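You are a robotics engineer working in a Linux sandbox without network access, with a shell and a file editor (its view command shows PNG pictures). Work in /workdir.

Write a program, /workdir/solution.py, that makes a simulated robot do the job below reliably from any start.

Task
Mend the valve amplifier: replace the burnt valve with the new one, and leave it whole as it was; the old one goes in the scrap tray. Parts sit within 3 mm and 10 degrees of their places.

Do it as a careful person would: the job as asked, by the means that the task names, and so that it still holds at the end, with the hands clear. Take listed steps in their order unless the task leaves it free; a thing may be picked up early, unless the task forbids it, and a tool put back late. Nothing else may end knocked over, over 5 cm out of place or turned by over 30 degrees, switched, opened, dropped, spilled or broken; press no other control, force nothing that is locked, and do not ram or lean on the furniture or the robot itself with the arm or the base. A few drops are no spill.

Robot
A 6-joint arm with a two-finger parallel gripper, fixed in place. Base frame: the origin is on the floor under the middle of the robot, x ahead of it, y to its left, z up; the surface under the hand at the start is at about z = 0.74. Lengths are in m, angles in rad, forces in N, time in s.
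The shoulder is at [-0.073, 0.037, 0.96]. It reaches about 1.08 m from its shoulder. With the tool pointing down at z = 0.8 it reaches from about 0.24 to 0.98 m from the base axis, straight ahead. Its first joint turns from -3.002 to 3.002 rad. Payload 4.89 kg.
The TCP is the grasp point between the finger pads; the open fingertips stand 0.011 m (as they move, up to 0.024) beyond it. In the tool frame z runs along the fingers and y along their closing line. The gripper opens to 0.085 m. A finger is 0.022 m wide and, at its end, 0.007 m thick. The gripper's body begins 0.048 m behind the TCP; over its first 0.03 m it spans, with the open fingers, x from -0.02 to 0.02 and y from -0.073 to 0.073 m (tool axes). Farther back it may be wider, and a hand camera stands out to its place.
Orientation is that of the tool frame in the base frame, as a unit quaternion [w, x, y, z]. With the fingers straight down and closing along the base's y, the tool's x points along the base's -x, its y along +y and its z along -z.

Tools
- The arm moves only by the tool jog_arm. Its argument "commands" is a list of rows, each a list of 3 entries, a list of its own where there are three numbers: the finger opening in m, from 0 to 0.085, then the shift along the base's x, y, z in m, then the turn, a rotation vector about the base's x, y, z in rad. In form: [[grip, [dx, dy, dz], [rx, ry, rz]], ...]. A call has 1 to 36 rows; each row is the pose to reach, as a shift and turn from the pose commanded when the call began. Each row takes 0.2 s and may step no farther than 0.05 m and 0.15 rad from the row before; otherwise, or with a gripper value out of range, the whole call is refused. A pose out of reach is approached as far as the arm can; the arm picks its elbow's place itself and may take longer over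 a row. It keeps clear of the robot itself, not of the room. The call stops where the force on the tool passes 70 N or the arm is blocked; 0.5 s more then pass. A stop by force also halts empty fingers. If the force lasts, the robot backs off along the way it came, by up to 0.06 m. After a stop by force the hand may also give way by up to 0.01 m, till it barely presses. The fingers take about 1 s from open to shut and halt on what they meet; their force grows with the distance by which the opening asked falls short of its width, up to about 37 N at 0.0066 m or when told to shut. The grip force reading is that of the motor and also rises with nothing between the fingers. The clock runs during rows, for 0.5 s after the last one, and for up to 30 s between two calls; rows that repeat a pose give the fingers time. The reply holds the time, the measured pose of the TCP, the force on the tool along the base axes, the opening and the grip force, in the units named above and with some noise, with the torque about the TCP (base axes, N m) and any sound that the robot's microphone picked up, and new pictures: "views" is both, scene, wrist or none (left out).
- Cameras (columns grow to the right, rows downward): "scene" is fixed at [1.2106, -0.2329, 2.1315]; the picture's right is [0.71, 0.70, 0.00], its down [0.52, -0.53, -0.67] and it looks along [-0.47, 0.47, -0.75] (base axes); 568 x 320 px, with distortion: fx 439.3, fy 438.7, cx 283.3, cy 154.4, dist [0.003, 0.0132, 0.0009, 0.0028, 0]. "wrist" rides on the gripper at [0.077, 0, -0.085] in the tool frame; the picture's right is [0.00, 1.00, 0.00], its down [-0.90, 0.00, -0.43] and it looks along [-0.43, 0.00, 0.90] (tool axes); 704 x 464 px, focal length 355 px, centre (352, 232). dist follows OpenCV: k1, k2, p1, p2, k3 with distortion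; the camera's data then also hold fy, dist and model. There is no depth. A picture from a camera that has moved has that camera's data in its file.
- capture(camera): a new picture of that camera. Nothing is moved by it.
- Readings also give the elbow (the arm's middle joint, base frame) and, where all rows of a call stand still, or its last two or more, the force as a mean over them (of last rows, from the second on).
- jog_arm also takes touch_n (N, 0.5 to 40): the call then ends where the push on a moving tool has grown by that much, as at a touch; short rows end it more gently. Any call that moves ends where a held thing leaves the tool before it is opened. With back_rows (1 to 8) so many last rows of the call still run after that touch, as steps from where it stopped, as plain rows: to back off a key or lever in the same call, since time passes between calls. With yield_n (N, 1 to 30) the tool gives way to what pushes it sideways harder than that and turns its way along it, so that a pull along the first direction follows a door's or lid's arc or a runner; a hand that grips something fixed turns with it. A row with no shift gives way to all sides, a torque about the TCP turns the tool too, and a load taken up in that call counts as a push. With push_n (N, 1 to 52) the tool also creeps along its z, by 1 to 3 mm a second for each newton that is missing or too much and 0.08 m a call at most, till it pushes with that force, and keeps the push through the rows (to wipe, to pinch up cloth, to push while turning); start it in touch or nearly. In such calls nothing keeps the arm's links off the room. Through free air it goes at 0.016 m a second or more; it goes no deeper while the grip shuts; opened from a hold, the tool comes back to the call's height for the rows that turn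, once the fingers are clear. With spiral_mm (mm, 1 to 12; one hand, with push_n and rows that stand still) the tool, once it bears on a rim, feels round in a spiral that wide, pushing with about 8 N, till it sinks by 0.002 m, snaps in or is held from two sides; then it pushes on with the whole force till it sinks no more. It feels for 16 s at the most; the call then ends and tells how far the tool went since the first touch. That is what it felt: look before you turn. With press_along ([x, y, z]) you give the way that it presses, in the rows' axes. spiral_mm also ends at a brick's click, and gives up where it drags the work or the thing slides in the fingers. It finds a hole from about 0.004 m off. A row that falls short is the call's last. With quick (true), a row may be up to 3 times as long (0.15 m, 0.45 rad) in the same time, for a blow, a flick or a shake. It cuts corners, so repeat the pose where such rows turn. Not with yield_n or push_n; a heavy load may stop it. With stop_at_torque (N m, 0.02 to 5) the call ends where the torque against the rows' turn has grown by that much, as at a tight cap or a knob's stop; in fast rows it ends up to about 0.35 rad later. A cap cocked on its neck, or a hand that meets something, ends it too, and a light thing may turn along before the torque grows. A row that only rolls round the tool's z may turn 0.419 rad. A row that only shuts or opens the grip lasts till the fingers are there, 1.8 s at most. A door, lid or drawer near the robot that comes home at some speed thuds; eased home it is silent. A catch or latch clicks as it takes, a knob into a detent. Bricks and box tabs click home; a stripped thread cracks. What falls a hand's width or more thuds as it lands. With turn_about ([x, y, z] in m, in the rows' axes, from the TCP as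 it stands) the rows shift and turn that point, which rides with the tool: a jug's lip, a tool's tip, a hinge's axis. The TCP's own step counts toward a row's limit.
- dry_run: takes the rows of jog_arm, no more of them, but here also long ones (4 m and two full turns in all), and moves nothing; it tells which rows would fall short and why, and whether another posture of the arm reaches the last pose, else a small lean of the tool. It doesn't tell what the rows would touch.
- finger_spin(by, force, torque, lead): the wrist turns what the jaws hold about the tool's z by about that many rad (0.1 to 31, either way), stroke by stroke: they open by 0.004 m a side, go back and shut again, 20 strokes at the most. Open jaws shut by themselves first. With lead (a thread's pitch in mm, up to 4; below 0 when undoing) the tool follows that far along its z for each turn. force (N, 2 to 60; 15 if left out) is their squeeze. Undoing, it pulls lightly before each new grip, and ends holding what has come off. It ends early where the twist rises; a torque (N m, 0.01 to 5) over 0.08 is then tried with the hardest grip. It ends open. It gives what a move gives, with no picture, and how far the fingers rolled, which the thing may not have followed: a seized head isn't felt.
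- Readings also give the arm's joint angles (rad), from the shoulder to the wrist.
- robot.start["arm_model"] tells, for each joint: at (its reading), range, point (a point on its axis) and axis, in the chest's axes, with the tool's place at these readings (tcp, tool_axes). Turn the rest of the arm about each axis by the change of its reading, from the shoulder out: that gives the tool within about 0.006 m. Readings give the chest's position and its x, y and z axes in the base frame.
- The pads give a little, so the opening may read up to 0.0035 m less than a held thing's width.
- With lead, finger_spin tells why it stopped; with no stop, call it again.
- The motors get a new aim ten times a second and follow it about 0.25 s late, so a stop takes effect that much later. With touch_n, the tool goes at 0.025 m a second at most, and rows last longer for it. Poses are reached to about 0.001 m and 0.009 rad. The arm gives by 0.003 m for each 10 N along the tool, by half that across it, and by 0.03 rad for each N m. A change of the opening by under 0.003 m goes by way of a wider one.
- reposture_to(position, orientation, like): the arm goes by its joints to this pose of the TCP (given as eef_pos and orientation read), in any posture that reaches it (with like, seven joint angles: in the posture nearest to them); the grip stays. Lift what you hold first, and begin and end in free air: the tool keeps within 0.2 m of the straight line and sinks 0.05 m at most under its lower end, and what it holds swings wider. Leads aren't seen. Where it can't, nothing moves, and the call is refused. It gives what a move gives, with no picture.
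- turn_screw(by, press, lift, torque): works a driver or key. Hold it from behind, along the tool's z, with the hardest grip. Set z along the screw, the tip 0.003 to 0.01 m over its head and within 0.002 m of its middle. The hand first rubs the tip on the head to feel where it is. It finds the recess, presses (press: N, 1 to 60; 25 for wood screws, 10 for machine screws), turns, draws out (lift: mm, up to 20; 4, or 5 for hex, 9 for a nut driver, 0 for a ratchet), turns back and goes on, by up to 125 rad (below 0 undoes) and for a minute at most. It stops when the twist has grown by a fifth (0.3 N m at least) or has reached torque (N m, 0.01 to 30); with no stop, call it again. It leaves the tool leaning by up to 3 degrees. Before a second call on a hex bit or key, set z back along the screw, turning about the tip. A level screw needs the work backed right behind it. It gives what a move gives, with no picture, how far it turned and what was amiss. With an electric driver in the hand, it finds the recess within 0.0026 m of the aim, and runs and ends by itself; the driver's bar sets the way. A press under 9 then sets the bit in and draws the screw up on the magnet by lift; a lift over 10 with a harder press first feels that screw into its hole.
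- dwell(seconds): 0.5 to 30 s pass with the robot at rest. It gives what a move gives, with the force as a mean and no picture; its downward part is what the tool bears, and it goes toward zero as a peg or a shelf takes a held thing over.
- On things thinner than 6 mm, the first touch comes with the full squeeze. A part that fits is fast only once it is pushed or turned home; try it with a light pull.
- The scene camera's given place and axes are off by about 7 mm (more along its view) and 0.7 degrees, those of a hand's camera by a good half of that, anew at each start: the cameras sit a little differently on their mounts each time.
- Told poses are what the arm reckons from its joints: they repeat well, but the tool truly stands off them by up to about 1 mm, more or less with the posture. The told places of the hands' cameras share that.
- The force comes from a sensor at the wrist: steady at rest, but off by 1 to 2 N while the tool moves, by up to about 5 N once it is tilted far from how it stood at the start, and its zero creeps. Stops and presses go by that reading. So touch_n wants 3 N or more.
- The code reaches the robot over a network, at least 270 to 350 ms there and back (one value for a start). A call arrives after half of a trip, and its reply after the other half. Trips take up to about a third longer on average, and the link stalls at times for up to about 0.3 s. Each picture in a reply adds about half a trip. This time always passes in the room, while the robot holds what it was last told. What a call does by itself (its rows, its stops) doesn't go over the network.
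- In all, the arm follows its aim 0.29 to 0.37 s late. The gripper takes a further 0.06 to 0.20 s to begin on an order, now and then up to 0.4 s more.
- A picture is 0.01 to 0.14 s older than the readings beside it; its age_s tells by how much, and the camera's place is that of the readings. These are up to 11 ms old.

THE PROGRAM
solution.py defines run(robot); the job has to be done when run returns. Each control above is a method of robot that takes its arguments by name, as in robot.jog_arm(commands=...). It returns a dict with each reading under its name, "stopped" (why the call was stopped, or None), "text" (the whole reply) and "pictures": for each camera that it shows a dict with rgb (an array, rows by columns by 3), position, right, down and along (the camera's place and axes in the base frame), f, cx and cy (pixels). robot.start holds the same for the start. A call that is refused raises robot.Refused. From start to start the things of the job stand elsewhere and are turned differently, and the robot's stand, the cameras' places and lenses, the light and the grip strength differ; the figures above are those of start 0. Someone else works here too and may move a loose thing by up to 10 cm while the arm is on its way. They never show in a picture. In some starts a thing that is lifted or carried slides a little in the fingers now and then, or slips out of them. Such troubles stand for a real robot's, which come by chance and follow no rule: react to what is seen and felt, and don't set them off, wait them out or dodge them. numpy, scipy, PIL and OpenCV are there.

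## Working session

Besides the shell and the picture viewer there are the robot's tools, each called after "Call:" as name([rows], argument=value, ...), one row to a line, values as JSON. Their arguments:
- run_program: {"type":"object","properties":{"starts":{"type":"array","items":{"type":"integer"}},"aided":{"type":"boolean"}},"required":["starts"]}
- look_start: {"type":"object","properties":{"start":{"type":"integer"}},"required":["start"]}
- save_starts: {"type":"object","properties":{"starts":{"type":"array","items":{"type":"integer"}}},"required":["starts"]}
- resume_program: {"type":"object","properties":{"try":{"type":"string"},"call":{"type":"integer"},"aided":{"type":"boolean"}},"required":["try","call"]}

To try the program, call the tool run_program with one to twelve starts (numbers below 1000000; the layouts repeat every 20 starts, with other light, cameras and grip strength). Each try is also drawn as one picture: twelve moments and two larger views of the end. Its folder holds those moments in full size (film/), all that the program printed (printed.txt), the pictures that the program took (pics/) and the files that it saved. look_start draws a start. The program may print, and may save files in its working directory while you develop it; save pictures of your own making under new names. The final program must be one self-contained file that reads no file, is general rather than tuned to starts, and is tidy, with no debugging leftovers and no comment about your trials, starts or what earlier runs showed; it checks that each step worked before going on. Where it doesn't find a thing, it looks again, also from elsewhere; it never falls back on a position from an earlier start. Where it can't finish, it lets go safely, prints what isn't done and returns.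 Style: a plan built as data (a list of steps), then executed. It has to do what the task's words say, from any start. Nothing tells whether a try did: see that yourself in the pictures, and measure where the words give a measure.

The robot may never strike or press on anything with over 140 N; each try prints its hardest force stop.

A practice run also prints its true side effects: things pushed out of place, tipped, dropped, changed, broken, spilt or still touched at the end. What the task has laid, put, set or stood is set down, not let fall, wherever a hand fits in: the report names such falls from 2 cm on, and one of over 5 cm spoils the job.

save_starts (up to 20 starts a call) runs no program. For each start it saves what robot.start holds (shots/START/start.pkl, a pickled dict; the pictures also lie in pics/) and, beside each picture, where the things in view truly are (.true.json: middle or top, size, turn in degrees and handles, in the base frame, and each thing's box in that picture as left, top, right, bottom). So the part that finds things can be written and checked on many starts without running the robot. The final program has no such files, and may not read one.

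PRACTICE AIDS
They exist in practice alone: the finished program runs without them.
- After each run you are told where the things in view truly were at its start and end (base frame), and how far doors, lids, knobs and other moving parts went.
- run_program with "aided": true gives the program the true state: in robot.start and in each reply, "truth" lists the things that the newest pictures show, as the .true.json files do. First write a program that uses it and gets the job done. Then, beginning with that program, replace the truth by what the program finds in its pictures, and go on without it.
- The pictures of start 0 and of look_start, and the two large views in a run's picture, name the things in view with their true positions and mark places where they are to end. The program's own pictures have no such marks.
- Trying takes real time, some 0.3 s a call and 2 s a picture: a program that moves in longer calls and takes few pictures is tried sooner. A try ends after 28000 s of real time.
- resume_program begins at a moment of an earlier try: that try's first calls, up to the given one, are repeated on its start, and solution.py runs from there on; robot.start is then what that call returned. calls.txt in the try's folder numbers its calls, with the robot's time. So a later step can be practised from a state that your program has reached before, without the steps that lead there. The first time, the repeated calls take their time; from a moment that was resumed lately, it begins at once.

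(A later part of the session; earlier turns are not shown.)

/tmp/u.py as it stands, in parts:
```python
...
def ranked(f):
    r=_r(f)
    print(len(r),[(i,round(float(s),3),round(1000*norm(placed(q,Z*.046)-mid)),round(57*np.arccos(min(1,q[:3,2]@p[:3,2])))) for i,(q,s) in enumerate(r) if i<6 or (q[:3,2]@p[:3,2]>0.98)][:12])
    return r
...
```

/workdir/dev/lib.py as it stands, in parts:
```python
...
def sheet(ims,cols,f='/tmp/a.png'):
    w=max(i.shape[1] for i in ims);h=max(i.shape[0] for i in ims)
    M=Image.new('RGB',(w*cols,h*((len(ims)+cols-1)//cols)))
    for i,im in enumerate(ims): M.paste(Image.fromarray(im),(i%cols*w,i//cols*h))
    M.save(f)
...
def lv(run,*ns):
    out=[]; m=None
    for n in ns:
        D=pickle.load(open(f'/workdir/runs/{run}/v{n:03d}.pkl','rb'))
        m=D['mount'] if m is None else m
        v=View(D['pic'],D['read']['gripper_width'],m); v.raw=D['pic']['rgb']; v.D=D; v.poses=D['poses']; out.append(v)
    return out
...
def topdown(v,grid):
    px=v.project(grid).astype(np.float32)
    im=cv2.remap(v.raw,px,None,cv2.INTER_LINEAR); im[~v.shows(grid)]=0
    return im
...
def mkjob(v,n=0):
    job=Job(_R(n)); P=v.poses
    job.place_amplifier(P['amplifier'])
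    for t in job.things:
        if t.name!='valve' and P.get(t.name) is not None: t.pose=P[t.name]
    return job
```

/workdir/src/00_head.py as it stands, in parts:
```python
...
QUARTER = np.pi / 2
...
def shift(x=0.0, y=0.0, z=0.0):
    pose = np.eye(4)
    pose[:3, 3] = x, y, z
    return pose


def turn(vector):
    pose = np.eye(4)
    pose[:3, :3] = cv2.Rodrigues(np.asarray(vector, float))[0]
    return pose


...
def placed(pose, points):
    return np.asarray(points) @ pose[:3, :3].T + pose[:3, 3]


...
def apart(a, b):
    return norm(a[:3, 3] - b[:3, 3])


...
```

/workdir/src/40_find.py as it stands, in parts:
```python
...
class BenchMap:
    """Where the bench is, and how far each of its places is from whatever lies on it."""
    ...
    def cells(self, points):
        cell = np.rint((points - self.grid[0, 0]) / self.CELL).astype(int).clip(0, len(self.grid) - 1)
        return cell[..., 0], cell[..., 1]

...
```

View /workdir/runs/019_start100/film.png

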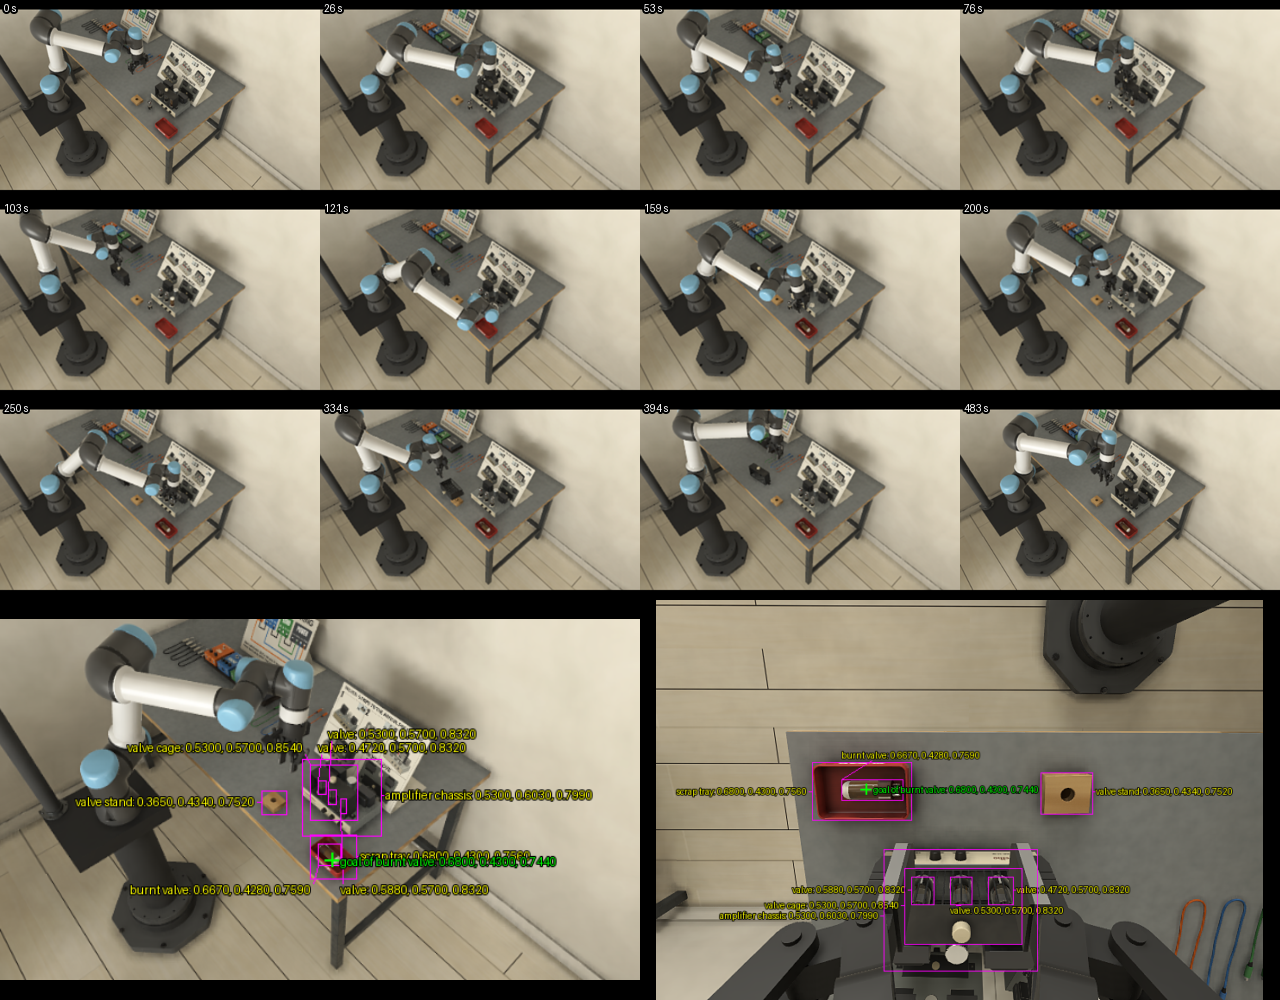

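```bash
cd /workdir && awk '/> right_cage/{f=1} f' runs/019_start118/printed.txt | awk '/STEP take the cage off/{exit} 1' | grep -v '^   jog.*w 0.08' | cut -c1-190 | head -150
```

```text
 > right_cage 22
 > take_cage_off 22
  choose cage ([431.2, 619.9, 918.8, 89.9, 0.0, 0.0], [-0.0, -0.0, 122.5, 90.0, 0.0, 0.0]) 0.0
   jog 23 t 58.9 1  [192.8, 501.3, 953.2, 129.5, 14.3, -0.1] w 0.042 0.1 F [-0.39, 0.04, -0.06]  
   jog 24 t 62.6 13  [430.9, 619.7, 969.4, 89.8, -0.1, 0.1] w 0.042 0.2 F [-0.6, 0.1, -0.3]  
   pic 25 
  fit confirm cage 0.82 [431.0, 619.8, 796.1, 0.0, 0.0, -0.1] d [-0.2, -0.1, -0.2, 0.0, 0.0, -0.0]
  fit confirm cage 0.83 [431.0, 619.8, 796.1, 0.0, 0.0, -0.1] d [-0.2, -0.1, -0.2, 0.0, 0.0, -0.0]
   jog 26 t 64.3 1  [430.6, 619.8, 969.3, 89.8, -0.1, 0.1] w 0.042 0.1 F [-0.3, 0.3, 0.3]  
   jog 27 t 68.0 13 4 [430.9, 620.5, 919.0, 89.8, -0.1, 0.1] w 0.042 0.1 F [-0.3, -0.3, 0.1]  
   pic 28 
  fit confirm cage 0.84 [430.9, 620.2, 795.9, 0.1, 0.0, -0.1] d [-0.1, 0.4, -0.2, 0.0, 0.0, -0.0]
  fit confirm cage 0.84 [430.9, 620.2, 795.9, 0.1, 0.0, -0.1] d [-0.1, 0.4, -0.2, 0.0, 0.0, -0.0]
   jog 29 t 69.7 1  [430.9, 620.5, 919.1, 89.8, -0.1, 0.1] w 0.042 0.1 F [-0.4, -0.1, 0.2]  
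   jog 30 t 71.5 1  [429.8, 620.3, 919.1, 89.8, -0.1, 0.2] w 0.0219 40.9 F [-2.06, -0.48, 0.69]  
   jog 31 t 74.0 7  [431.1, 620.5, 943.3, 89.8, -0.1, 0.1] w 0.0219 41.0 F [0.0, 0.4, -3.2] pop 
   jog 32 t 76.5 6  [430.7, 620.4, 1013.6, 89.8, -0.1, 0.1] w 0.0219 40.4 F [-0.4, 0.3, -3.3]  
   jog 33 t 77.7 1  [430.6, 620.6, 1023.9, 89.8, -0.1, 0.1] w 0.0219 40.9 F [-0.6, -0.4, -3.0]  
   jog 34 t 83.6 24  [143.3, 641.9, 1023.8, 89.8, -0.1, 0.1] w 0.0219 40.8 F [-0.3, 0.1, -3.0]  
   jog 35 t 84.8 1  [142.1, 641.9, 1023.9, 89.8, -0.1, 0.1] w 0.0219 40.8 F [0.3, 0.0, -2.9]  
   jog 36 t 88.0 11  [141.9, 641.7, 893.3, 89.8, -0.1, 0.1] w 0.0219 40.8 F [0.2, 0.1, -2.5]  
   jog 37 t 94.1 23  [-110.3, 540.7, 893.8, 89.8, -0.1, 0.1] w 0.0 32.8 F [-0.2, 0.1, 0.2]  stopped in row 23: the held thing left t
Setback (take the cage off): the part slipped out of the fingers.
 > back_off 37
   jog 38 t 96.0 1  [-110.2, 540.7, 893.8, 89.8, -0.1, 0.1] w 0.042 0.1 F [-0.2, 0.1, 0.34]  
   jog 39 t 98.4 6  [-110.4, 540.7, 913.5, 89.8, -0.1, 0.1] w 0.042 0.1 F [0.3, -0.1, -0.5]  
 > park_cage 39
 > survey 39
   pic 43 valve cage [-0.108, 0.472, 0.768] 3.0 90
   pic 45 
   pic 47 
  fit <genexpr> caged_amplifier 0.44 [431.0, 619.8, 740.3, 0.0, 0.0, -0.1] d [-0.2, -0.0, 0.0, 0.0, 0.0, 0.1]
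  fit <genexpr> open_amplifier 0.83 [431.0, 619.7, 740.3, 0.0, 0.0, -0.0] d [-0.2, -0.1, 0.0, 0.0, 0.0, 0.1]
  search leaflet 21 [([430.8, 795.3, 742.9], 0.81), ([429.4, 796.9, 739.9], 0.8)] 0.5
  search stand 72 [([260.5, 489.9, 740.0], 0.81), ([260.5, 489.9, 740.0], 0.81)] 0.4
  search tray 96 [([578.5, 480.5, 740.0], 0.74), ([578.6, 480.1, 740.0], 0.73)] 1.5
  fit seek cage 0.13 [-107.6, 542.9, 770.6, 0.1, -0.1, 0.7] d [1.2, 2.3, -0.0, 0.0, -0.0, 0.8]
  search cage 1381 [([-2.0, 848.1, 740.0], 0.25), ([-191.7, 750.0, 740.0], 0.25)] 5.1
  search cage 2145 [([-110.8, 531.2, 767.4], 0.66), ([-110.6, 531.2, 767.4], 0.65)] 4.9
   pic 49 
   pic 51 
  fit <genexpr> cage 0.68 [-110.9, 530.2, 767.6, 89.9, 2.1, 2.1] d [-0.1, 0.2, 1.0, -0.1, 0.1, -0.0]
  fit <genexpr> cage 0.75 [-110.4, 529.6, 767.9, 88.4, 2.0, 2.2] d [0.3, 0.5, 1.6, -1.5, -0.0, 0.1]
  fit seek valve 0.57 [172.3, 525.9, 740.1, -0.0, -0.0, -0.5] d [-0.1, 0.8, 0.0, -0.0, -0.0, -0.2]
 > right_cage 51
  choose cage ([-105.3, 413.7, 783.7, 92.7, 21.1, 0.0], [0.0, 15.8, 116.7, 90.0, -68.8, 0.0]) 0.0
   jog 52 t 143.0 1  [-78.5, 474.2, 934.7, 160.6, 14.4, 0.1] w 0.0417 0.1 F [-0.38, 0.16, -0.64]  
   jog 53 t 147.6 18  [-104.7, 413.6, 833.6, 92.8, 21.3, -0.1] w 0.0417 0.1 F [-0.3, -0.4, 0.4]  
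   pic 54 
  fit confirm cage 0.73 [-109.8, 530.2, 767.8, 89.9, 1.9, 2.0] d [1.1, 0.2, -0.0, -0.0, -0.2, 0.0]
  fit confirm cage 0.73 [-109.8, 530.2, 767.8, 89.9, 1.9, 2.0] d [1.1, 0.2, -0.0, -0.0, -0.2, 0.0]
   jog 55 t 149.4 1  [-104.8, 413.6, 833.6, 92.4, 21.2, -0.1] w 0.0417 0.1 F [-0.7, -0.1, 0.3]  
   jog 56 t 153.0 13 4 [-104.7, 413.6, 783.6, 92.4, 21.2, -0.1] w 0.0417 0.1 F [-0.8, -0.7, 0.7]  
   pic 57 
  fit confirm cage 0.91 [-110.0, 530.2, 767.7, 89.9, 2.0, 2.0] d [-0.2, -0.1, -0.0, 0.0, 0.1, 0.0]
  fit confirm cage 0.91 [-110.0, 530.2, 767.7, 89.9, 2.0, 2.0] d [-0.2, -0.1, -0.0, 0.0, 0.1, 0.0]
   jog 58 t 154.8 1  [-104.7, 413.6, 783.6, 92.4, 21.2, -0.1] w 0.0417 0.0 F [-0.5, -0.8, 0.4]  
   jog 59 t 156.6 1  [-104.7, 413.4, 783.8, 92.5, 21.2, 0.0] w 0.0219 41.2 F [-0.72, -0.59, 0.75]  
   jog 60 t 159.0 7  [-104.4, 413.7, 808.9, 92.3, 21.0, -0.1] w 0.0219 40.9 F [-1.0, 0.3, -2.5]  
   jog 61 t 164.8 24  [-104.8, 413.8, 902.6, 92.4, 20.9, -0.1] w 0.0219 40.5 F [-0.7, -0.2, -2.7]  
   jog 62 t 166.7 4  [-104.8, 413.9, 918.6, 92.3, 21.0, -0.1] w 0.0219 41.1 F [-0.4, -0.1, -2.5]  
   pic 63 valve cage [-0.106, 0.46, 0.87] 2.0 46
  fit regauge cage 0.08 [-109.6, 529.6, 901.7, 90.4, 3.7, -0.2] d [-1.2, -0.1, 0.7, 0.8, -0.2, -2.6]
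  search cage 720 [([-107.0, 501.5, 830.1], 0.85), ([-107.0, 501.5, 830.1], 0.84)] 10.4
   jog 64 t 179.2 2  [-104.9, 414.1, 895.9, 92.3, 21.0, -0.1] w 0.0219 41.5 F [-0.2, -0.4, -2.0]  
   jog 65 t 184.2 24  [-291.5, 545.4, 894.6, 91.1, -6.6, -0.0] w 0.0 31.7 F [-0.3, 0.3, -0.8]  stopped in row 21: the held thing left t
Setback (take the cage off): the part slipped out of the fingers.
 > back_off 65
   jog 66 t 186.2 1  [-290.0, 545.4, 895.3, 91.1, -6.2, -0.0] w 0.042 0.0 F [-0.37, 0.18, 0.02]  
   jog 67 t 188.4 6  [-290.3, 545.3, 915.7, 91.1, -6.2, -0.0] w 0.042 0.0 F [-0.4, 0.2, -0.1]  
 > park_cage 67
 > survey 67
   pic 71 valve cage [-0.224, 0.612, 0.768] 2.0 90
   pic 73 
   pic 75 
  fit <genexpr> caged_amplifier 0.45 [431.3, 619.7, 740.3, 0.0, 0.0, -0.0] d [0.2, -0.2, 0.0, 0.0, 0.0, 0.1]
  fit <genexpr> open_amplifier 0.85 [431.3, 619.6, 740.3, 0.0, 0.0, -0.0] d [0.1, -0.2, 0.0, 0.0, 0.0, 0.1]
  search leaflet 21 [([429.6, 796.7, 740.0], 0.77), ([429.0, 800.9, 741.1], 0.58)] 0.5
  search stand 72 [([260.9, 489.7, 740.0], 0.77), ([260.9, 489.7, 740.0], 0.77)] 0.4
  search tray 96 [([579.2, 480.3, 740.0], 0.65), ([579.2, 480.3, 740.0], 0.65)] 1.4
  fit seek cage 0.09 [-289.8, 579.9, 774.8, 18.6, 0.4, -0.0] d [2.4, -2.8, 0.0, -0.0, -0.0, -1.0]
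  search cage 1338 [([-153.3, 641.1, 740.0], 0.24), ([12.7, 821.3, 740.0], 0.23)] 5.1
  search cage 1942 [([-220.8, 555.1, 767.4], 0.8), ([-221.2, 555.1, 767.4], 0.8)] 4.6
   pic 77 
   pic 79 
  fit <genexpr> cage 0.65 [-223.6, 554.1, 767.5, -89.9, -1.1, 1.1] d [-2.8, -0.1, -0.9, 0.1, 0.1, 0.0]
  fit <genexpr> cage 0.68 [-221.8, 553.4, 770.8, -91.7, -1.2, 0.9] d [-1.0, -3.4, -1.7, -1.7, 0.2, -0.2]
  fit seek valve 0.57 [172.5, 525.8, 740.1, -0.0, -0.0, -0.4] d [0.2, 0.6, -0.0, -0.0, -0.0, -0.1]
 > right_cage 79
  choose cage ([-226.6, 673.7, 782.0, 91.4, -32.6, -0.0], [-0.0, -14.3, 119.7, 90.0, 57.3, -0.0]) 0.0
   jog 80 t 234.3 1  [-189.1, 594.1, 935.3, 166.9, 14.7, -0.2] w 0.042 0.1 F [-0.55, 0.14, -0.52]  
   jog 81 t 240.2 24  [-223.1, 669.8, 837.8, 95.0, -29.7, -0.0] w 0.042 0.1 F [-0.4, 0.3, -0.2]  
   jog 82 t 242.0 4  [-224.7, 674.0, 832.8, 91.8, -32.2, 0.0] w 0.042 0.1 F [-0.2, 0.6, 0.1]  
   pic 83 
  fit confirm cage 0.88 [-222.0, 553.8, 767.6, -89.8, -1.2, 1.2] d [1.6, -0.1, -0.3, 0.1, -0.1, 0.0]
  fit confirm cage 0.88 [-222.0, 553.8, 767.6, -89.8, -1.2, 1.2] d [1.6, -0.1, -0.3, 0.1, -0.1, -0.0]
   jog 84 t 243.7 1  [-224.0, 673.1, 833.1, 91.7, -32.1, -0.1] w 0.042 0.0 F [-0.5, 0.3, -0.1]  
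   jog 85 t 247.3 13 4 [-223.4, 673.2, 783.4, 91.8, -32.2, 0.0] w 0.042 0.1 F [-0.7, 0.4, 0.2]  
   pic 86 
  fit confirm cage 0.57 [-222.6, 553.8, 767.9, -89.7, -1.1, 1.1] d [-0.6, -0.3, -0.0, 0.1, 0.1, -0.0]
  fit confirm cage 0.57 [-222.6, 553.8, 767.9, -89.7, -1.1, 1.1] d [-0.6, -0.3, -0.0, 0.1, 0.1, -0.0]
   jog 87 t 249.1 1  [-223.5, 673.2, 783.5, 91.8, -32.2, 0.0] w 0.042 0.1 F [-0.4, 0.4, -0.1]  
   jog 88 t 250.9 1  [-224.0, 673.6, 783.7, 91.5, -32.3, 0.0] w 0.0219 41.0 F [-0.82, 0.47, 0.12]  
   jog 89 t 253.3 7  [-224.0, 673.7, 808.6, 91.3, -31.9, -0.0] w 0.0219 40.8 F [-0.6, 0.5, -3.5]  
   jog 90 t 259.2 24  [-224.3, 673.6, 902.3, 91.4, -32.0, -0.1] w 0.0219 40.6 F [-0.4, 0.6, -3.2]  
   jog 91 t 261.0 4  [-224.3, 674.0, 917.9, 91.4, -32.0, -0.1] w 0.0219 40.6 F [-0.5, 0.1, -3.9]  
   pic 92 valve cage [-0.223, 0.634, 0.862] 1.0 32
  fit regauge cage 0.08 [-222.2, 554.2, 901.5, -88.2, -1.1, 1.0] d [-0.2, -0.3, 0.7, 1.2, -0.0, -0.0]
  search cage 720 [([-221.6, 602.5, 812.4], 0.74), ([-221.6, 602.5, 812.3], 0.73)] 8.7
   jog 93 t 271.8 2  [-224.2, 673.8, 897.7, 91.4, -32.0, -0.1] w 0.0219 40.9 F [-0.7, 0.4, -3.0]  
   jog 94 t 274.6 24  [-165.1, 679.8, 897.9, 91.4, -27.4, -0.1] w 0.0 28.7 F [-0.2, 0.1, -0.5]  stopped in row 10: the held thing left t
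Setback (take the cage off): the part slipped out of the fingers.
 > back_off 94
   jog 95 t 276.5 1  [-167.1, 679.8, 898.3, 91.3, -27.5, -0.2] w 0.042 0.1 F [-0.59, 0.79, -0.31]  
   jog 96 t 278.7 6  [-167.0, 679.9, 918.0, 91.3, -27.5, -0.2] w 0.042 0.2 F [-1.0, 0.7, -0.9]  
 > park_cage 96
 > survey 96
   pic 100 valve cage [-0.212, 0.692, 0.768] 1.0 90
   pic 102 
   pic 104 
  fit <genexpr> caged_amplifier 0.44 [431.5, 619.8, 740.3, 0.0, 0.0, -0.0] d [0.3, -0.0, 0.0, 0.0, 0.0, 0.1]
  fit <genexpr> open_amplifier 0.83 [431.3, 619.8, 740.3, 0.0, 0.0, -0.0] d [0.1, -0.1, 0.0, 0.0, 0.0, 0.1]
  search leaflet 21 [([431.3, 795.6, 742.8], 0.82), ([429.9, 797.0, 739.9], 0.8)] 0.5
  search stand 90 [([260.7, 489.9, 740.1], 0.82), ([260.8, 489.9, 740.1], 0.82)] 0.5
  search tray 96 [([578.8, 480.0, 740.0], 0.66), ([578.8, 480.0, 740.0], 0.66)] 1.5
  fit seek cage 0.18 [-166.1, 625.1, 783.4, -27.7, -0.2, 1.9] d [-2.2, 8.5, 0.0, 0.0, 0.0, 0.7]
  search cage 1371 [([-201.3, 680.0, 740.0], 0.3), ([-197.2, 718.7, 740.0], 0.29)] 5.3
  search cage 2050 [([-210.2, 635.1, 767.4], 0.75), ([-210.3, 635.2, 767.4], 0.75)] 4.7
   pic 106 
   pic 108 
  fit <genexpr> cage 0.62 [-211.1, 633.4, 767.4, -90.0, -0.9, 0.9] d [-0.9, -0.1, -1.6, 0.0, -0.0, -0.0]
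  fit <genexpr> cage 0.61 [-210.5, 632.9, 770.5, -91.4, -1.2, 0.8] d [-0.4, -3.1, -2.2, -1.4, -0.1, -0.3]
  fit seek valve 0.57 [172.6, 525.9, 740.1, -0.0, -0.0, -0.4] d [0.3, 0.8, 0.0, -0.0, -0.0, -0.2]
 > right_cage 108
  choose cage ([-213.5, 750.1, 783.3, 91.2, -21.2, 0.0], [0.0, -15.8, 116.7, 90.0, 68.8, 0.0]) 0.0
   jog 109 t 324.6 1  [-182.6, 671.6, 934.7, 163.3, 13.8, -0.1] w 0.0417 0.1 F [-0.72, 0.33, -0.43]  
   jog 110 t 330.5 24  [-215.8, 750.0, 833.9, 91.7, -21.2, 0.3] w 0.0417 0.0 F [-0.5, 0.4, -0.7]  
   jog 111 t 331.7 1  [-216.1, 749.8, 833.9, 91.2, -21.4, 0.1] w 0.0417 0.2 F [-0.2, 0.3, -0.5]  
   pic 112 valve cage [-0.262, 0.665, 0.768] 2.0 90
  fit confirm cage 0.11 [-210.9, 634.2, 767.4, -90.0, -0.8, 0.8] d [0.2, 0.0, 0.7, 0.0, 0.2, -0.0]
  fit confirm cage 0.2 [-210.1, 636.0, 767.4, -90.0, -1.8, 1.8] d [1.0, 0.0, 2.6, -0.0, -1.1, 0.0]
Setback (take the cage off): the cage is no longer where it was.
 > back_off 112
 > park_cage 112
 > survey 112
   pic 116 
   pic 118 
   pic 120 
  fit <genexpr> caged_amplifier 0.45 [431.2, 619.7, 740.3, 0.0, 0.0, -0.0] d [0.0, -0.2, 0.0, 0.0, 0.0, 0.1]
  fit <genexpr> open_amplifier 0.82 [431.0, 619.6, 740.3, 0.0, 0.0, -0.0] d [-0.2, -0.3, 0.0, 0.0, 0.0, 0.1]
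```

```bash
cd /workdir && cat /tmp/ev2.py; cat /tmp/ev3.py; ls runs | tr '\n' ' '
```

```text
exec(open('/workdir/dev/lib.py').read())
import re
from multiprocessing import Pool
def one(a):
    run,ns,name,both=a
    vs=lv(run,*ns); job=mkjob(vs[0]); job.map=BenchMap(vs,job.amplifier.pose); part=getattr(job,name)
    if ns[0]<25: job.leaflet.pose=job.amplifier.pose@shift(y=0.14)@LEAFLET_LEAN
    t=[x for x in vs[0].D['truth'] if x['name']=={'new':'valve','burnt':'burnt valve','cage':'valve cage'}[name]][-1]
    ok=partial(job.footing,vs,part)
    job.tray.pose=find_tray(vs)
    if ns[0]>45: job.valves.pop(); job.brown=75
    o=f'{run} {name} '
    for fn in (find_on_bench,find_anywhere)[:1+both]:
        t0=time.process_time(); fits=ranked(fn(vs,part,ok,*[part.pose[:3,3]] if fn is find_anywhere else [])); mid=Z*(0.058 if name=='cage' else 0.046)
        others=[x['centre'] for x in vs[0].D['truth'] if x['name'] in('valve','burnt valve') and x is not t]
        d=[(norm(placed(p,mid)-t['centre']),s) for p,s in fits if abs(ok(moved(p,part.balls())))<SLACK and not job.mistaken(vs,part,p)]
        o+=f"| T {max([(round(float(s),2),round(e*1000)) for e,s in d if e<0.012],default=None)} F {max([s for e,s in d if e>0.02],default=0):.2f} {time.process_time()-t0:.0f}s "
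    tr=find_tray(vs); st=find_stand(vs); T={x['name']:x for x in vs[0].D['truth']}
    return o+str([None if p is None else round(1000*norm(p[:2,3]-T[k]['centre'][:2])) for p,k in((tr,'scrap tray'),(st,'valve stand')) if k in T])
J=[('014_start100',(120,122,124),'cage',1),('014_start118',(60,62,64),'burnt',1),('014_start118',(75,77,79),'burnt',1),('014_start118',(145,147,149),'new',1),('014_start118',(145,147,149),'burnt',1)]
if len(sys.argv)>1:
  for run in sorted(glob.glob('runs/01[24]_*')):
    txt=open(run+'/printed.txt').read(); i=txt.index('STEP find the amp'); J.append((run[5:],[int(x) for x in re.findall(r'pic (\d+)',txt[i:])[:3]],'new',0))
for r in Pool().imap(one,J): print(r)
exec(open('/workdir/dev/lib.py').read())
import re
from multiprocessing import Pool
def one(a):
    run,n,kind=a; v,=lv(run,n); job=mkjob(v); job.held={'cage':job.cage,'valve':job.new,'burnt_valve':job.burnt}[kind]; job.grasp=v.D['grasp']
    t=[x for x in v.D['truth'] if x['name']=={'valve':'valve','burnt_valve':'burnt valve','cage':'valve cage'}[kind]][-1]; mid=Z*(0.0577 if kind=='cage' else 0.046)
    e0=(placed(v.hand@inv(job.grasp),mid)-t['centre'])*1000; t0=time.process_time()
    ok=regauge(job,v); p=v.hand@inv(job.grasp); e=(placed(p,mid)-t['centre'])*1000; s=refine([v],job.held.outline,p,HELD,(2,))[1]; dt=time.process_time()-t0
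    if dt>0.3 or norm(e)>3.5 or not ok: return f'{run} {n} {kind} {ok} {s:.2f} before {e0.round(1)} after {e.round(1)} tilt {np.degrees(tilt(p)):.0f}/{t["tilt"]} {dt:.0f}s'
J=[]
for run in sorted(glob.glob('runs/01[124]_*')):
    for l in open(run+'/printed.txt'):
        m=re.match(r'   pic (\d+)',l)
        if m: n=int(m[1])
        m=re.match(r'  fit regauge (\w+)',l)
        if m and (run[5:],n,m[1]) not in J: J.append((run[5:],n,m[1]))
J+=[('018_start119',77,'cage')]
print(len(J))
for r in Pool().imap(one,J):
    if r: print(r)
def two(run):
    txt=open(run+'/printed.txt').read(); run=run[5:]; ns=[int(x) for x in re.findall(r'pic (\d+)',txt)]; o=run
    for n in ns[:2]:
        v,=lv(run,n); p=find_caged_amplifier(v); t=[x for x in v.D['truth'] if x['name']=='valve cage'][0]
        o+=' '+str(None if p is None else (round(norm(p[:2,3]-t['centre'][:2])*1000),round(57*heading(p[:3,0]))))
    vs=lv(run,*[int(x) for x in re.findall(r'pic (\d+)',txt[txt.index('> survey'):])[:3]]); A=vs[0].poses['amplifier']
    return o+f" amp {refine(vs,caged_amplifier_outline,A,STEADY,(3,2))[1]:.2f} leaf {find_nearby(vs, leaflet_outline, A @ shift(y=0.2) @ LEAFLET_LEAN, 0.008)[0][1]:.2f}"
for r in Pool().imap(two,sorted(glob.glob('runs/01[24]_*'))): print(r)
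002_start2 003_start2 004_start2 006_start0 006_start2 006_start3 006_start4 007_start1 007_start10 007_start11 007_start13 007_start15 007_start16 007_start17 007_start19 007_start5 007_start6 007_start8 007_start9 008_start0 008_start19 008_start4 009_start0 009_start15 009_start16 009_start4 010_start4 011_start1 011_start15 011_start16 011_start4 012_start1 012_start11 012_start13 012_start15 012_start17 012_start2 012_start5 012_start8 013_start1 014_start100 014_start101 014_start103 014_start106 014_start107 014_start109 014_start110 014_start112 014_start114 014_start116 014_start118 014_start119 015_start100 016_start100 017_start100 018_start119 019_start1 019_start100 019_start118 019_start15 019_start17 019_start4 
```

```bash
cd /workdir && awk '/> back_off 112/{f=1} f' runs/019_start118/printed.txt | awk '/STEP take the cage off/{exit} 1' | grep -v '^   jog.*w 0.08\|genexpr\|leaflet\|stand\|tray' | cut -c1-170 | head -90
```

```text
 > back_off 112
 > park_cage 112
 > survey 112
   pic 116 
   pic 118 
   pic 120 
  fit seek cage 0.17 [-210.2, 628.6, 767.4, -90.0, -0.8, 0.8] d [0.8, 0.0, -4.9, -0.0, 0.1, -0.0]
  search cage 1333 [([-197.9, 694.6, 740.0], 0.25), ([-199.9, 694.1, 740.0], 0.24)] 4.3
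  search cage 2067 [([410.7, 478.8, 767.4], 0.27), ([404.3, 478.6, 767.4], 0.24)] 4.2
  search cage 154 [([-105.7, 790.8, 766.2], 0.34), ([-228.7, 681.7, 750.3], 0.33)] 0.5
  search cage 22 [([85.3, 767.1, 806.7], 0.19), ([84.1, 744.5, 809.1], 0.15)] 0.3
  search cage 54 [([-72.7, 670.4, 791.5], 0.12), ([116.4, 686.6, 813.4], 0.1)] 0.3
  search cage 517 [([-52.7, 722.8, 856.1], 0.19), ([-67.0, 688.0, 848.2], 0.18)] 1.0
  search cage 54 [([-74.6, 756.1, 797.5], 0.24), ([-62.6, 766.7, 821.6], 0.2)] 0.3
  search cage 1016 [([-81.1, 694.0, 846.0], 0.18), ([113.3, 710.6, 864.3], 0.14)] 1.8
  search cage 618 [([38.1, 759.9, 851.7], 0.28), ([17.3, 767.4, 854.2], 0.27)] 1.1
  search cage 1026 [([105.3, 628.8, 864.2], 0.14), ([54.4, 600.1, 822.9], 0.14)] 1.8
  search cage 489 [([-58.2, 845.7, 860.7], 0.24), ([14.1, 804.6, 851.5], 0.2)] 0.9
  search cage 26 [([-104.3, 960.0, 785.0], 0.3), ([-98.1, 930.6, 797.7], 0.21)] 0.3
  fit find_anywhere cage 0.36 [-107.4, 793.9, 761.8, -63.2, -60.0, 78.0] d [3.3, 4.5, 0.9, 0.8, -0.4, 1.7]
  fit find_anywhere cage 0.31 [-236.8, 684.1, 749.3, -83.0, -1.9, -10.4] d [-8.4, -0.1, 1.6, -4.1, 0.1, 2.1]
  fit find_anywhere cage 0.34 [-236.7, 683.1, 751.7, -1.7, 115.3, 127.4] d [8.5, -0.0, 1.9, 4.0, 1.5, 5.2]
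  fit find_anywhere cage 0.29 [-103.3, 963.0, 785.8, -89.2, 92.3, -42.3] d [-3.0, -0.9, 0.7, -1.7, 0.7, -0.8]
  fit find_anywhere cage 0.27 [-221.7, 682.6, 785.5, -92.4, 7.4, 9.0] d [0.5, -0.9, 1.1, -0.8, -0.4, -0.2]
  fit find_anywhere cage 0.29 [39.2, 761.5, 851.3, -83.5, 100.7, 71.3] d [-0.7, -1.2, 1.4, -0.6, 1.8, 0.3]
  fit find_anywhere cage 0.22 [14.1, 769.7, 852.5, -85.5, 85.0, 55.2] d [0.7, 3.3, 2.7, -0.7, -0.6, -2.6]
  fit find_anywhere cage 0.26 [-106.4, 774.2, 780.7, 81.5, -76.7, -80.8] d [-0.8, 0.4, 0.3, 1.0, 0.2, 0.3]
  fit find_anywhere cage 0.29 [-226.0, 678.6, 784.4, -92.1, 21.6, 20.2] d [-2.2, 2.9, 0.2, -2.8, 0.6, 8.2]
  fit find_anywhere cage 0.27 [27.3, 768.8, 876.9, -69.9, 121.3, 66.0] d [-3.3, 0.7, -4.2, -0.3, -0.7, 1.1]
  fit find_anywhere cage 0.23 [-223.5, 677.5, 785.3, -14.1, 111.2, 122.7] d [1.1, -1.2, -1.6, -3.4, -2.3, -0.1]
  fit find_anywhere cage 0.28 [-105.5, 795.6, 766.6, 61.1, -60.7, -74.5] d [2.8, 3.4, 0.1, -3.1, 1.0, 7.8]
  fit find_anywhere cage 0.27 [-75.6, 756.9, 795.5, -76.3, 83.9, -50.6] d [-0.6, 2.4, -0.2, 4.6, -1.6, 4.1]
  fit find_anywhere cage 0.2 [-57.4, 845.6, 860.9, -84.9, 99.3, -2.9] d [-0.0, -0.8, 0.3, -1.6, 0.7, -1.6]
  fit find_anywhere cage 0.21 [29.9, 775.4, 875.4, -66.4, 122.3, 68.8] d [-1.4, -0.7, 4.0, -1.5, -2.4, 1.4]
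  fit find_anywhere cage 0.22 [32.1, 764.1, 843.8, -71.2, 104.2, 88.9] d [0.7, -0.4, -0.4, -3.6, -1.9, -0.3]
  fit find_anywhere cage 0.33 [-126.0, 755.5, 848.5, -136.4, -18.1, 60.7] d [1.0, 6.2, -0.2, 4.3, 0.4, 5.0]
  fit find_anywhere cage 0.29 [-105.5, 765.1, 756.2, 57.2, -54.4, -90.5] d [0.3, -0.5, -1.4, -4.6, 1.3, 2.2]
  fit find_anywhere cage 0.22 [21.3, 773.4, 833.2, -71.0, 111.3, 70.1] d [-0.4, -0.9, 7.2, 0.5, 1.7, 0.7]
  fit find_anywhere cage 0.2 [43.0, 768.0, 848.9, -85.1, 103.3, 74.3] d [-0.9, -0.0, -0.2, -0.4, 0.7, 0.1]
  fit find_anywhere cage 0.19 [-98.9, 931.3, 796.3, -103.6, 66.9, -56.6] d [-1.2, 1.3, 0.1, 0.3, 0.1, -2.6]
  fit find_anywhere cage 0.21 [42.3, 768.8, 847.1, -82.0, 101.0, 76.2] d [-0.8, -0.5, 0.5, -0.8, -0.7, 0.9]
  fit find_anywhere cage 0.17 [9.6, 809.1, 855.2, -87.6, 77.3, 57.8] d [-5.4, 4.3, 2.7, -1.6, -4.6, -4.0]
  fit find_anywhere cage 0.25 [-64.5, 765.8, 820.3, -106.6, 96.7, -59.2] d [0.9, 2.3, -0.4, 1.5, 0.8, -7.5]
  fit find_anywhere cage 0.21 [39.3, 770.5, 814.7, -47.4, 112.8, 94.6] d [1.8, 0.4, 1.5, 1.6, -4.7, -0.1]
  fit find_anywhere cage 0.2 [30.9, 805.0, 810.1, -46.2, 102.7, 100.9] d [-3.0, -0.2, 7.3, -2.5, 0.4, 0.5]
  fit find_anywhere cage 0.21 [130.4, 891.1, 803.5, 82.4, -70.0, -85.4] d [-1.9, -2.8, 0.4, 0.4, 0.2, 3.2]
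  fit find_anywhere cage 0.23 [62.9, 810.9, 882.7, -119.2, 88.7, 75.0] d [-4.0, 2.1, -9.4, -3.6, 3.1, -0.2]
  fit find_anywhere cage 0.2 [32.3, 773.4, 859.3, -60.0, 116.9, 78.7] d [-5.7, 1.5, 1.7, -1.5, -1.6, 1.9]
  fit find_anywhere cage 0.26 [65.5, 801.9, 875.4, -118.3, 98.0, 74.7] d [1.2, 7.1, -0.3, 0.2, -0.4, -5.3]
  fit find_anywhere cage 0.23 [87.9, 766.1, 807.2, -91.9, -92.8, 48.1] d [-1.0, 1.0, -2.4, 1.2, 1.6, 0.5]
  fit find_anywhere cage 0.2 [39.1, 794.9, 814.6, -53.3, 113.2, 96.8] d [1.0, -0.3, 2.1, -0.7, -1.5, 0.4]
  fit find_anywhere cage 0.22 [-53.2, 727.0, 856.8, 89.2, 96.8, 41.2] d [4.0, 0.8, -1.2, -1.9, 1.2, 2.1]
  fit find_anywhere cage 0.23 [-72.7, 760.1, 800.8, -95.4, 85.8, -64.2] d [1.8, 1.1, 0.3, 1.6, 0.1, -5.3]
  fit find_anywhere cage 0.18 [62.0, 799.1, 870.3, -102.2, 93.5, 79.4] d [-9.0, -0.3, -3.4, -1.0, 1.4, -2.6]
  fit find_anywhere cage 0.21 [-105.7, 794.4, 780.4, -78.0, -70.5, 66.2] d [0.5, 5.3, 4.1, -3.5, 3.6, -5.2]
  fit find_anywhere cage 0.14 [59.3, 772.6, 861.7, -92.3, 95.8, 80.6] d [-2.7, -0.1, -0.7, 0.3, -1.4, -0.8]
  fit find_anywhere cage 0.19 [38.5, 775.2, 870.1, -103.6, 86.2, 60.9] d [-1.5, -1.5, 0.4, -1.0, -2.5, -0.6]
  fit find_anywhere cage 0.19 [-81.3, 693.8, 845.0, 51.1, 87.9, 18.9] d [0.6, -0.9, 0.1, -0.5, -0.5, -1.3]
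  fit find_anywhere cage 0.17 [-67.4, 682.2, 847.4, 88.4, 102.8, 43.3] d [-5.2, -2.7, 0.0, -0.1, -1.1, 11.1]
   pic 122 
   pic 124 
Setback (take the cage off): the cage is not in sight.
 > back_off 124
 > park_cage 124
 > survey 124
   pic 127 
   pic 129 
   pic 131 
  fit seek cage 0.14 [-209.4, 633.5, 767.4, -90.0, -2.2, 2.2] d [1.7, 0.0, 0.0, 0.0, -1.6, -0.0]
  search cage 1001 [([477.5, 786.4, 740.0], 0.16), ([533.4, 786.6, 740.0], 0.15)] 3.3
  search cage 1115 [([385.0, 481.2, 767.4], 0.19), ([429.6, 481.4, 767.4], 0.19)] 2.4
  search cage 69 [([105.4, 681.5, 817.3], 0.07), ([101.7, 681.5, 810.3], 0.07)] 0.3
  search cage 563 [([-68.2, 685.1, 877.2], 0.19), ([-73.8, 654.8, 840.4], 0.17)] 1.1
  search cage 318 [([117.1, 687.3, 823.5], 0.1), ([147.2, 688.3, 788.8], 0.07)] 0.7
  search cage 5 [([38.0, 846.1, 799.0], 0.15), ([73.1, 903.1, 803.0], 0.04)] 0.1
  search cage 534 [([276.4, 714.9, 975.8], 0.26), ([258.6, 706.3, 924.6], 0.25)] 1.1
  search cage 672 [([292.8, 711.1, 1020.4], 0.3), ([296.7, 703.3, 962.9], 0.28)] 1.4
  search cage 506 [([349.1, 713.3, 982.3], 0.21), ([159.3, 769.2, 958.4], 0.2)] 1.1
  search cage 259 [([231.9, 416.3, 808.7], 0.23), ([229.9, 429.8, 829.4], 0.22)] 0.6
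  search cage 396 [([346.0, 764.7, 1031.6], 0.26), ([352.9, 736.6, 1032.2], 0.19)] 0.9
  search cage 274 [([329.2, 761.0, 955.3], 0.2), ([327.6, 763.7, 955.5], 0.19)] 0.7
  fit find_anywhere cage 0.29 [292.7, 710.9, 1020.6, 112.2, -89.6, -66.7] d [0.2, 0.3, -0.1, 0.2, -0.2, -0.4]
  fit find_anywhere cage 0.28 [297.2, 702.3, 962.5, -108.1, -0.9, 104.8] d [0.0, 0.8, -0.9, -0.8, 0.7, 1.1]
  fit find_anywhere cage 0.22 [347.3, 764.6, 1031.2, -124.5, -51.0, 102.1] d [0.4, 0.7, -1.1, 0.2, 0.9, 0.3]
  fit find_anywhere cage 0.26 [276.5, 714.8, 975.9, -112.3, 3.1, 67.1] d [-0.0, -0.1, -0.1, 0.0, -0.1, 0.0]
  fit find_anywhere cage 0.25 [258.5, 706.3, 924.8, -75.5, 58.2, 101.4] d [-0.1, 0.1, 0.1, 0.3, -0.0, -0.1]
  fit find_anywhere cage 0.26 [267.6, 721.9, 995.6, -125.7, 66.0, 97.9] d [-1.3, -0.0, -0.9, -2.0, -0.2, -0.1]
  fit find_anywhere cage 0.22 [236.2, 417.1, 812.2, -20.3, 138.5, 93.0] d [-5.2, 2.2, -0.4, -0.4, -0.3, -2.4]
  fit find_anywhere cage 0.27 [259.3, 713.3, 906.2, -70.4, 39.8, 107.3] d [5.3, -2.1, -1.9, 1.8, 0.6, -1.6]
  fit find_anywhere cage 0.26 [270.5, 699.3, 952.0, -100.0, 45.9, 113.7] d [1.0, -0.2, -0.9, -2.9, -2.2, -0.9]
```

```bash
cd /workdir && cat > /tmp/m.py <<'E'
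exec(open('/workdir/dev/lib.py').read())
import re
ims=[]
seen=set()
for run in sorted(glob.glob('runs/01[24]_*')):
    n=int(run.split('start')[1])%20
    if n in seen: continue
    seen.add(n)
    txt=open(run+'/printed.txt').read(); i=txt.index('STEP find the amp'); ns=[int(x) for x in re.findall(r'pic (\d+)',txt[i:])[:3]]
    vs=lv(run[5:],*ns); job=mkjob(vs[0],n); A=job.amplifier.pose; m=job.map=BenchMap(vs,A)
    xs=np.arange(-0.85,0.3,0.003); ys=np.arange(0.45,-0.3,-0.003)
    grid=A[:3,3]+xs[None,:,None]*X+ys[:,None,None]*Y
    im=topdown(vs[2],grid); i2=topdown(vs[0],grid); k=(im.sum(2)==0); im[k]=i2[k]
    free=m.room[m.cells(grid)]>0
    im[free,1]=np.minimum(255,im[free,1].astype(int)+25)
    o=f'{n}'
    for cap,w,col in((0.1,0.08,(255,0,0)),(0.06,0.15,(0,0,255)),(0.05,0.25,(255,255,0))):
        patch = list(product(np.linspace(-.107,.107, 9), np.linspace(-.03,.03, 9), [0]))
        places = m.grid[::4, ::4][m.room[::4, ::4] > 0.04]; sc=[]
        for yaw in (0,QUARTER):
            f=turn(Z*yaw); room=m.room[m.cells(places[:,None]+placed(f,patch))].min(1)
            s=np.minimum(room,cap)-w*norm(places-A[:3,3],axis=1)
            sc+=[(shift(*p)@f,x,r) for p,x,r in zip(places,s,room) if r>0.015 and 0.42<norm((p-job.arm.shoulder)[:2])<0.8]
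        p,_,r=ranked(sc)[0]
        c=placed(p,[(-.107,-.03,0),(.107,-.03,0),(.107,.03,0),(-.107,.03,0)])-A[:3,3]
        cv2.polylines(im,[np.int32(np.c_[(c[:,0]+.85)/.003,(.45-c[:,1])/.003])],True,col,1)
        o+=f' | d {apart(p,A):.2f} room {r:.3f}'
    print(o); cv2.putText(im,str(n),(5,20),0,0.6,(255,255,255),2); ims.append(im)
sheet(ims,4)
E
OMP_NUM_THREADS=1 python3 /tmp/m.py
```

```text
1 | d 0.55 room 0.106 | d 0.36 room 0.065 | d 0.32 room 0.045
11 | d 0.57 room 0.105 | d 0.38 room 0.063 | d 0.28 room 0.035
13 | d 0.53 room 0.105 | d 0.48 room 0.065 | d 0.46 room 0.050
15 | d 0.49 room 0.104 | d 0.17 room 0.055 | d 0.17 room 0.055
17 | d 0.57 room 0.105 | d 0.52 room 0.065 | d 0.36 room 0.018
2 | d 0.45 room 0.105 | d 0.38 room 0.063 | d 0.31 room 0.045
5 | d 0.45 room 0.105 | d 0.38 room 0.063 | d 0.30 room 0.040
8 | d 0.55 room 0.105 | d 0.42 room 0.055 | d 0.40 room 0.050
0 | d 0.45 room 0.105 | d 0.31 room 0.050 | d 0.31 room 0.050
3 | d 0.45 room 0.105 | d 0.38 room 0.065 | d 0.30 room 0.040
6 | d 0.55 room 0.105 | d 0.38 room 0.052 | d 0.28 room 0.035
7 | d 0.59 room 0.105 | d 0.38 room 0.065 | d 0.30 room 0.040
9 | d 0.45 room 0.105 | d 0.38 room 0.063 | d 0.28 room 0.035
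10 | d 0.57 room 0.100 | d 0.40 room 0.055 | d 0.40 room 0.055
12 | d 0.45 room 0.105 | d 0.38 room 0.063 | d 0.31 room 0.045
14 | d 0.45 room 0.105 | d 0.38 room 0.063 | d 0.28 room 0.035
16 | d 0.59 room 0.100 | d 0.54 room 0.060 | d 0.39 room 0.035
18 | d 0.55 room 0.100 | d 0.28 room 0.030 | d 0.28 room 0.030
19 | d 0.45 room 0.105 | d 0.38 room 0.063 | d 0.31 room 0.045
```

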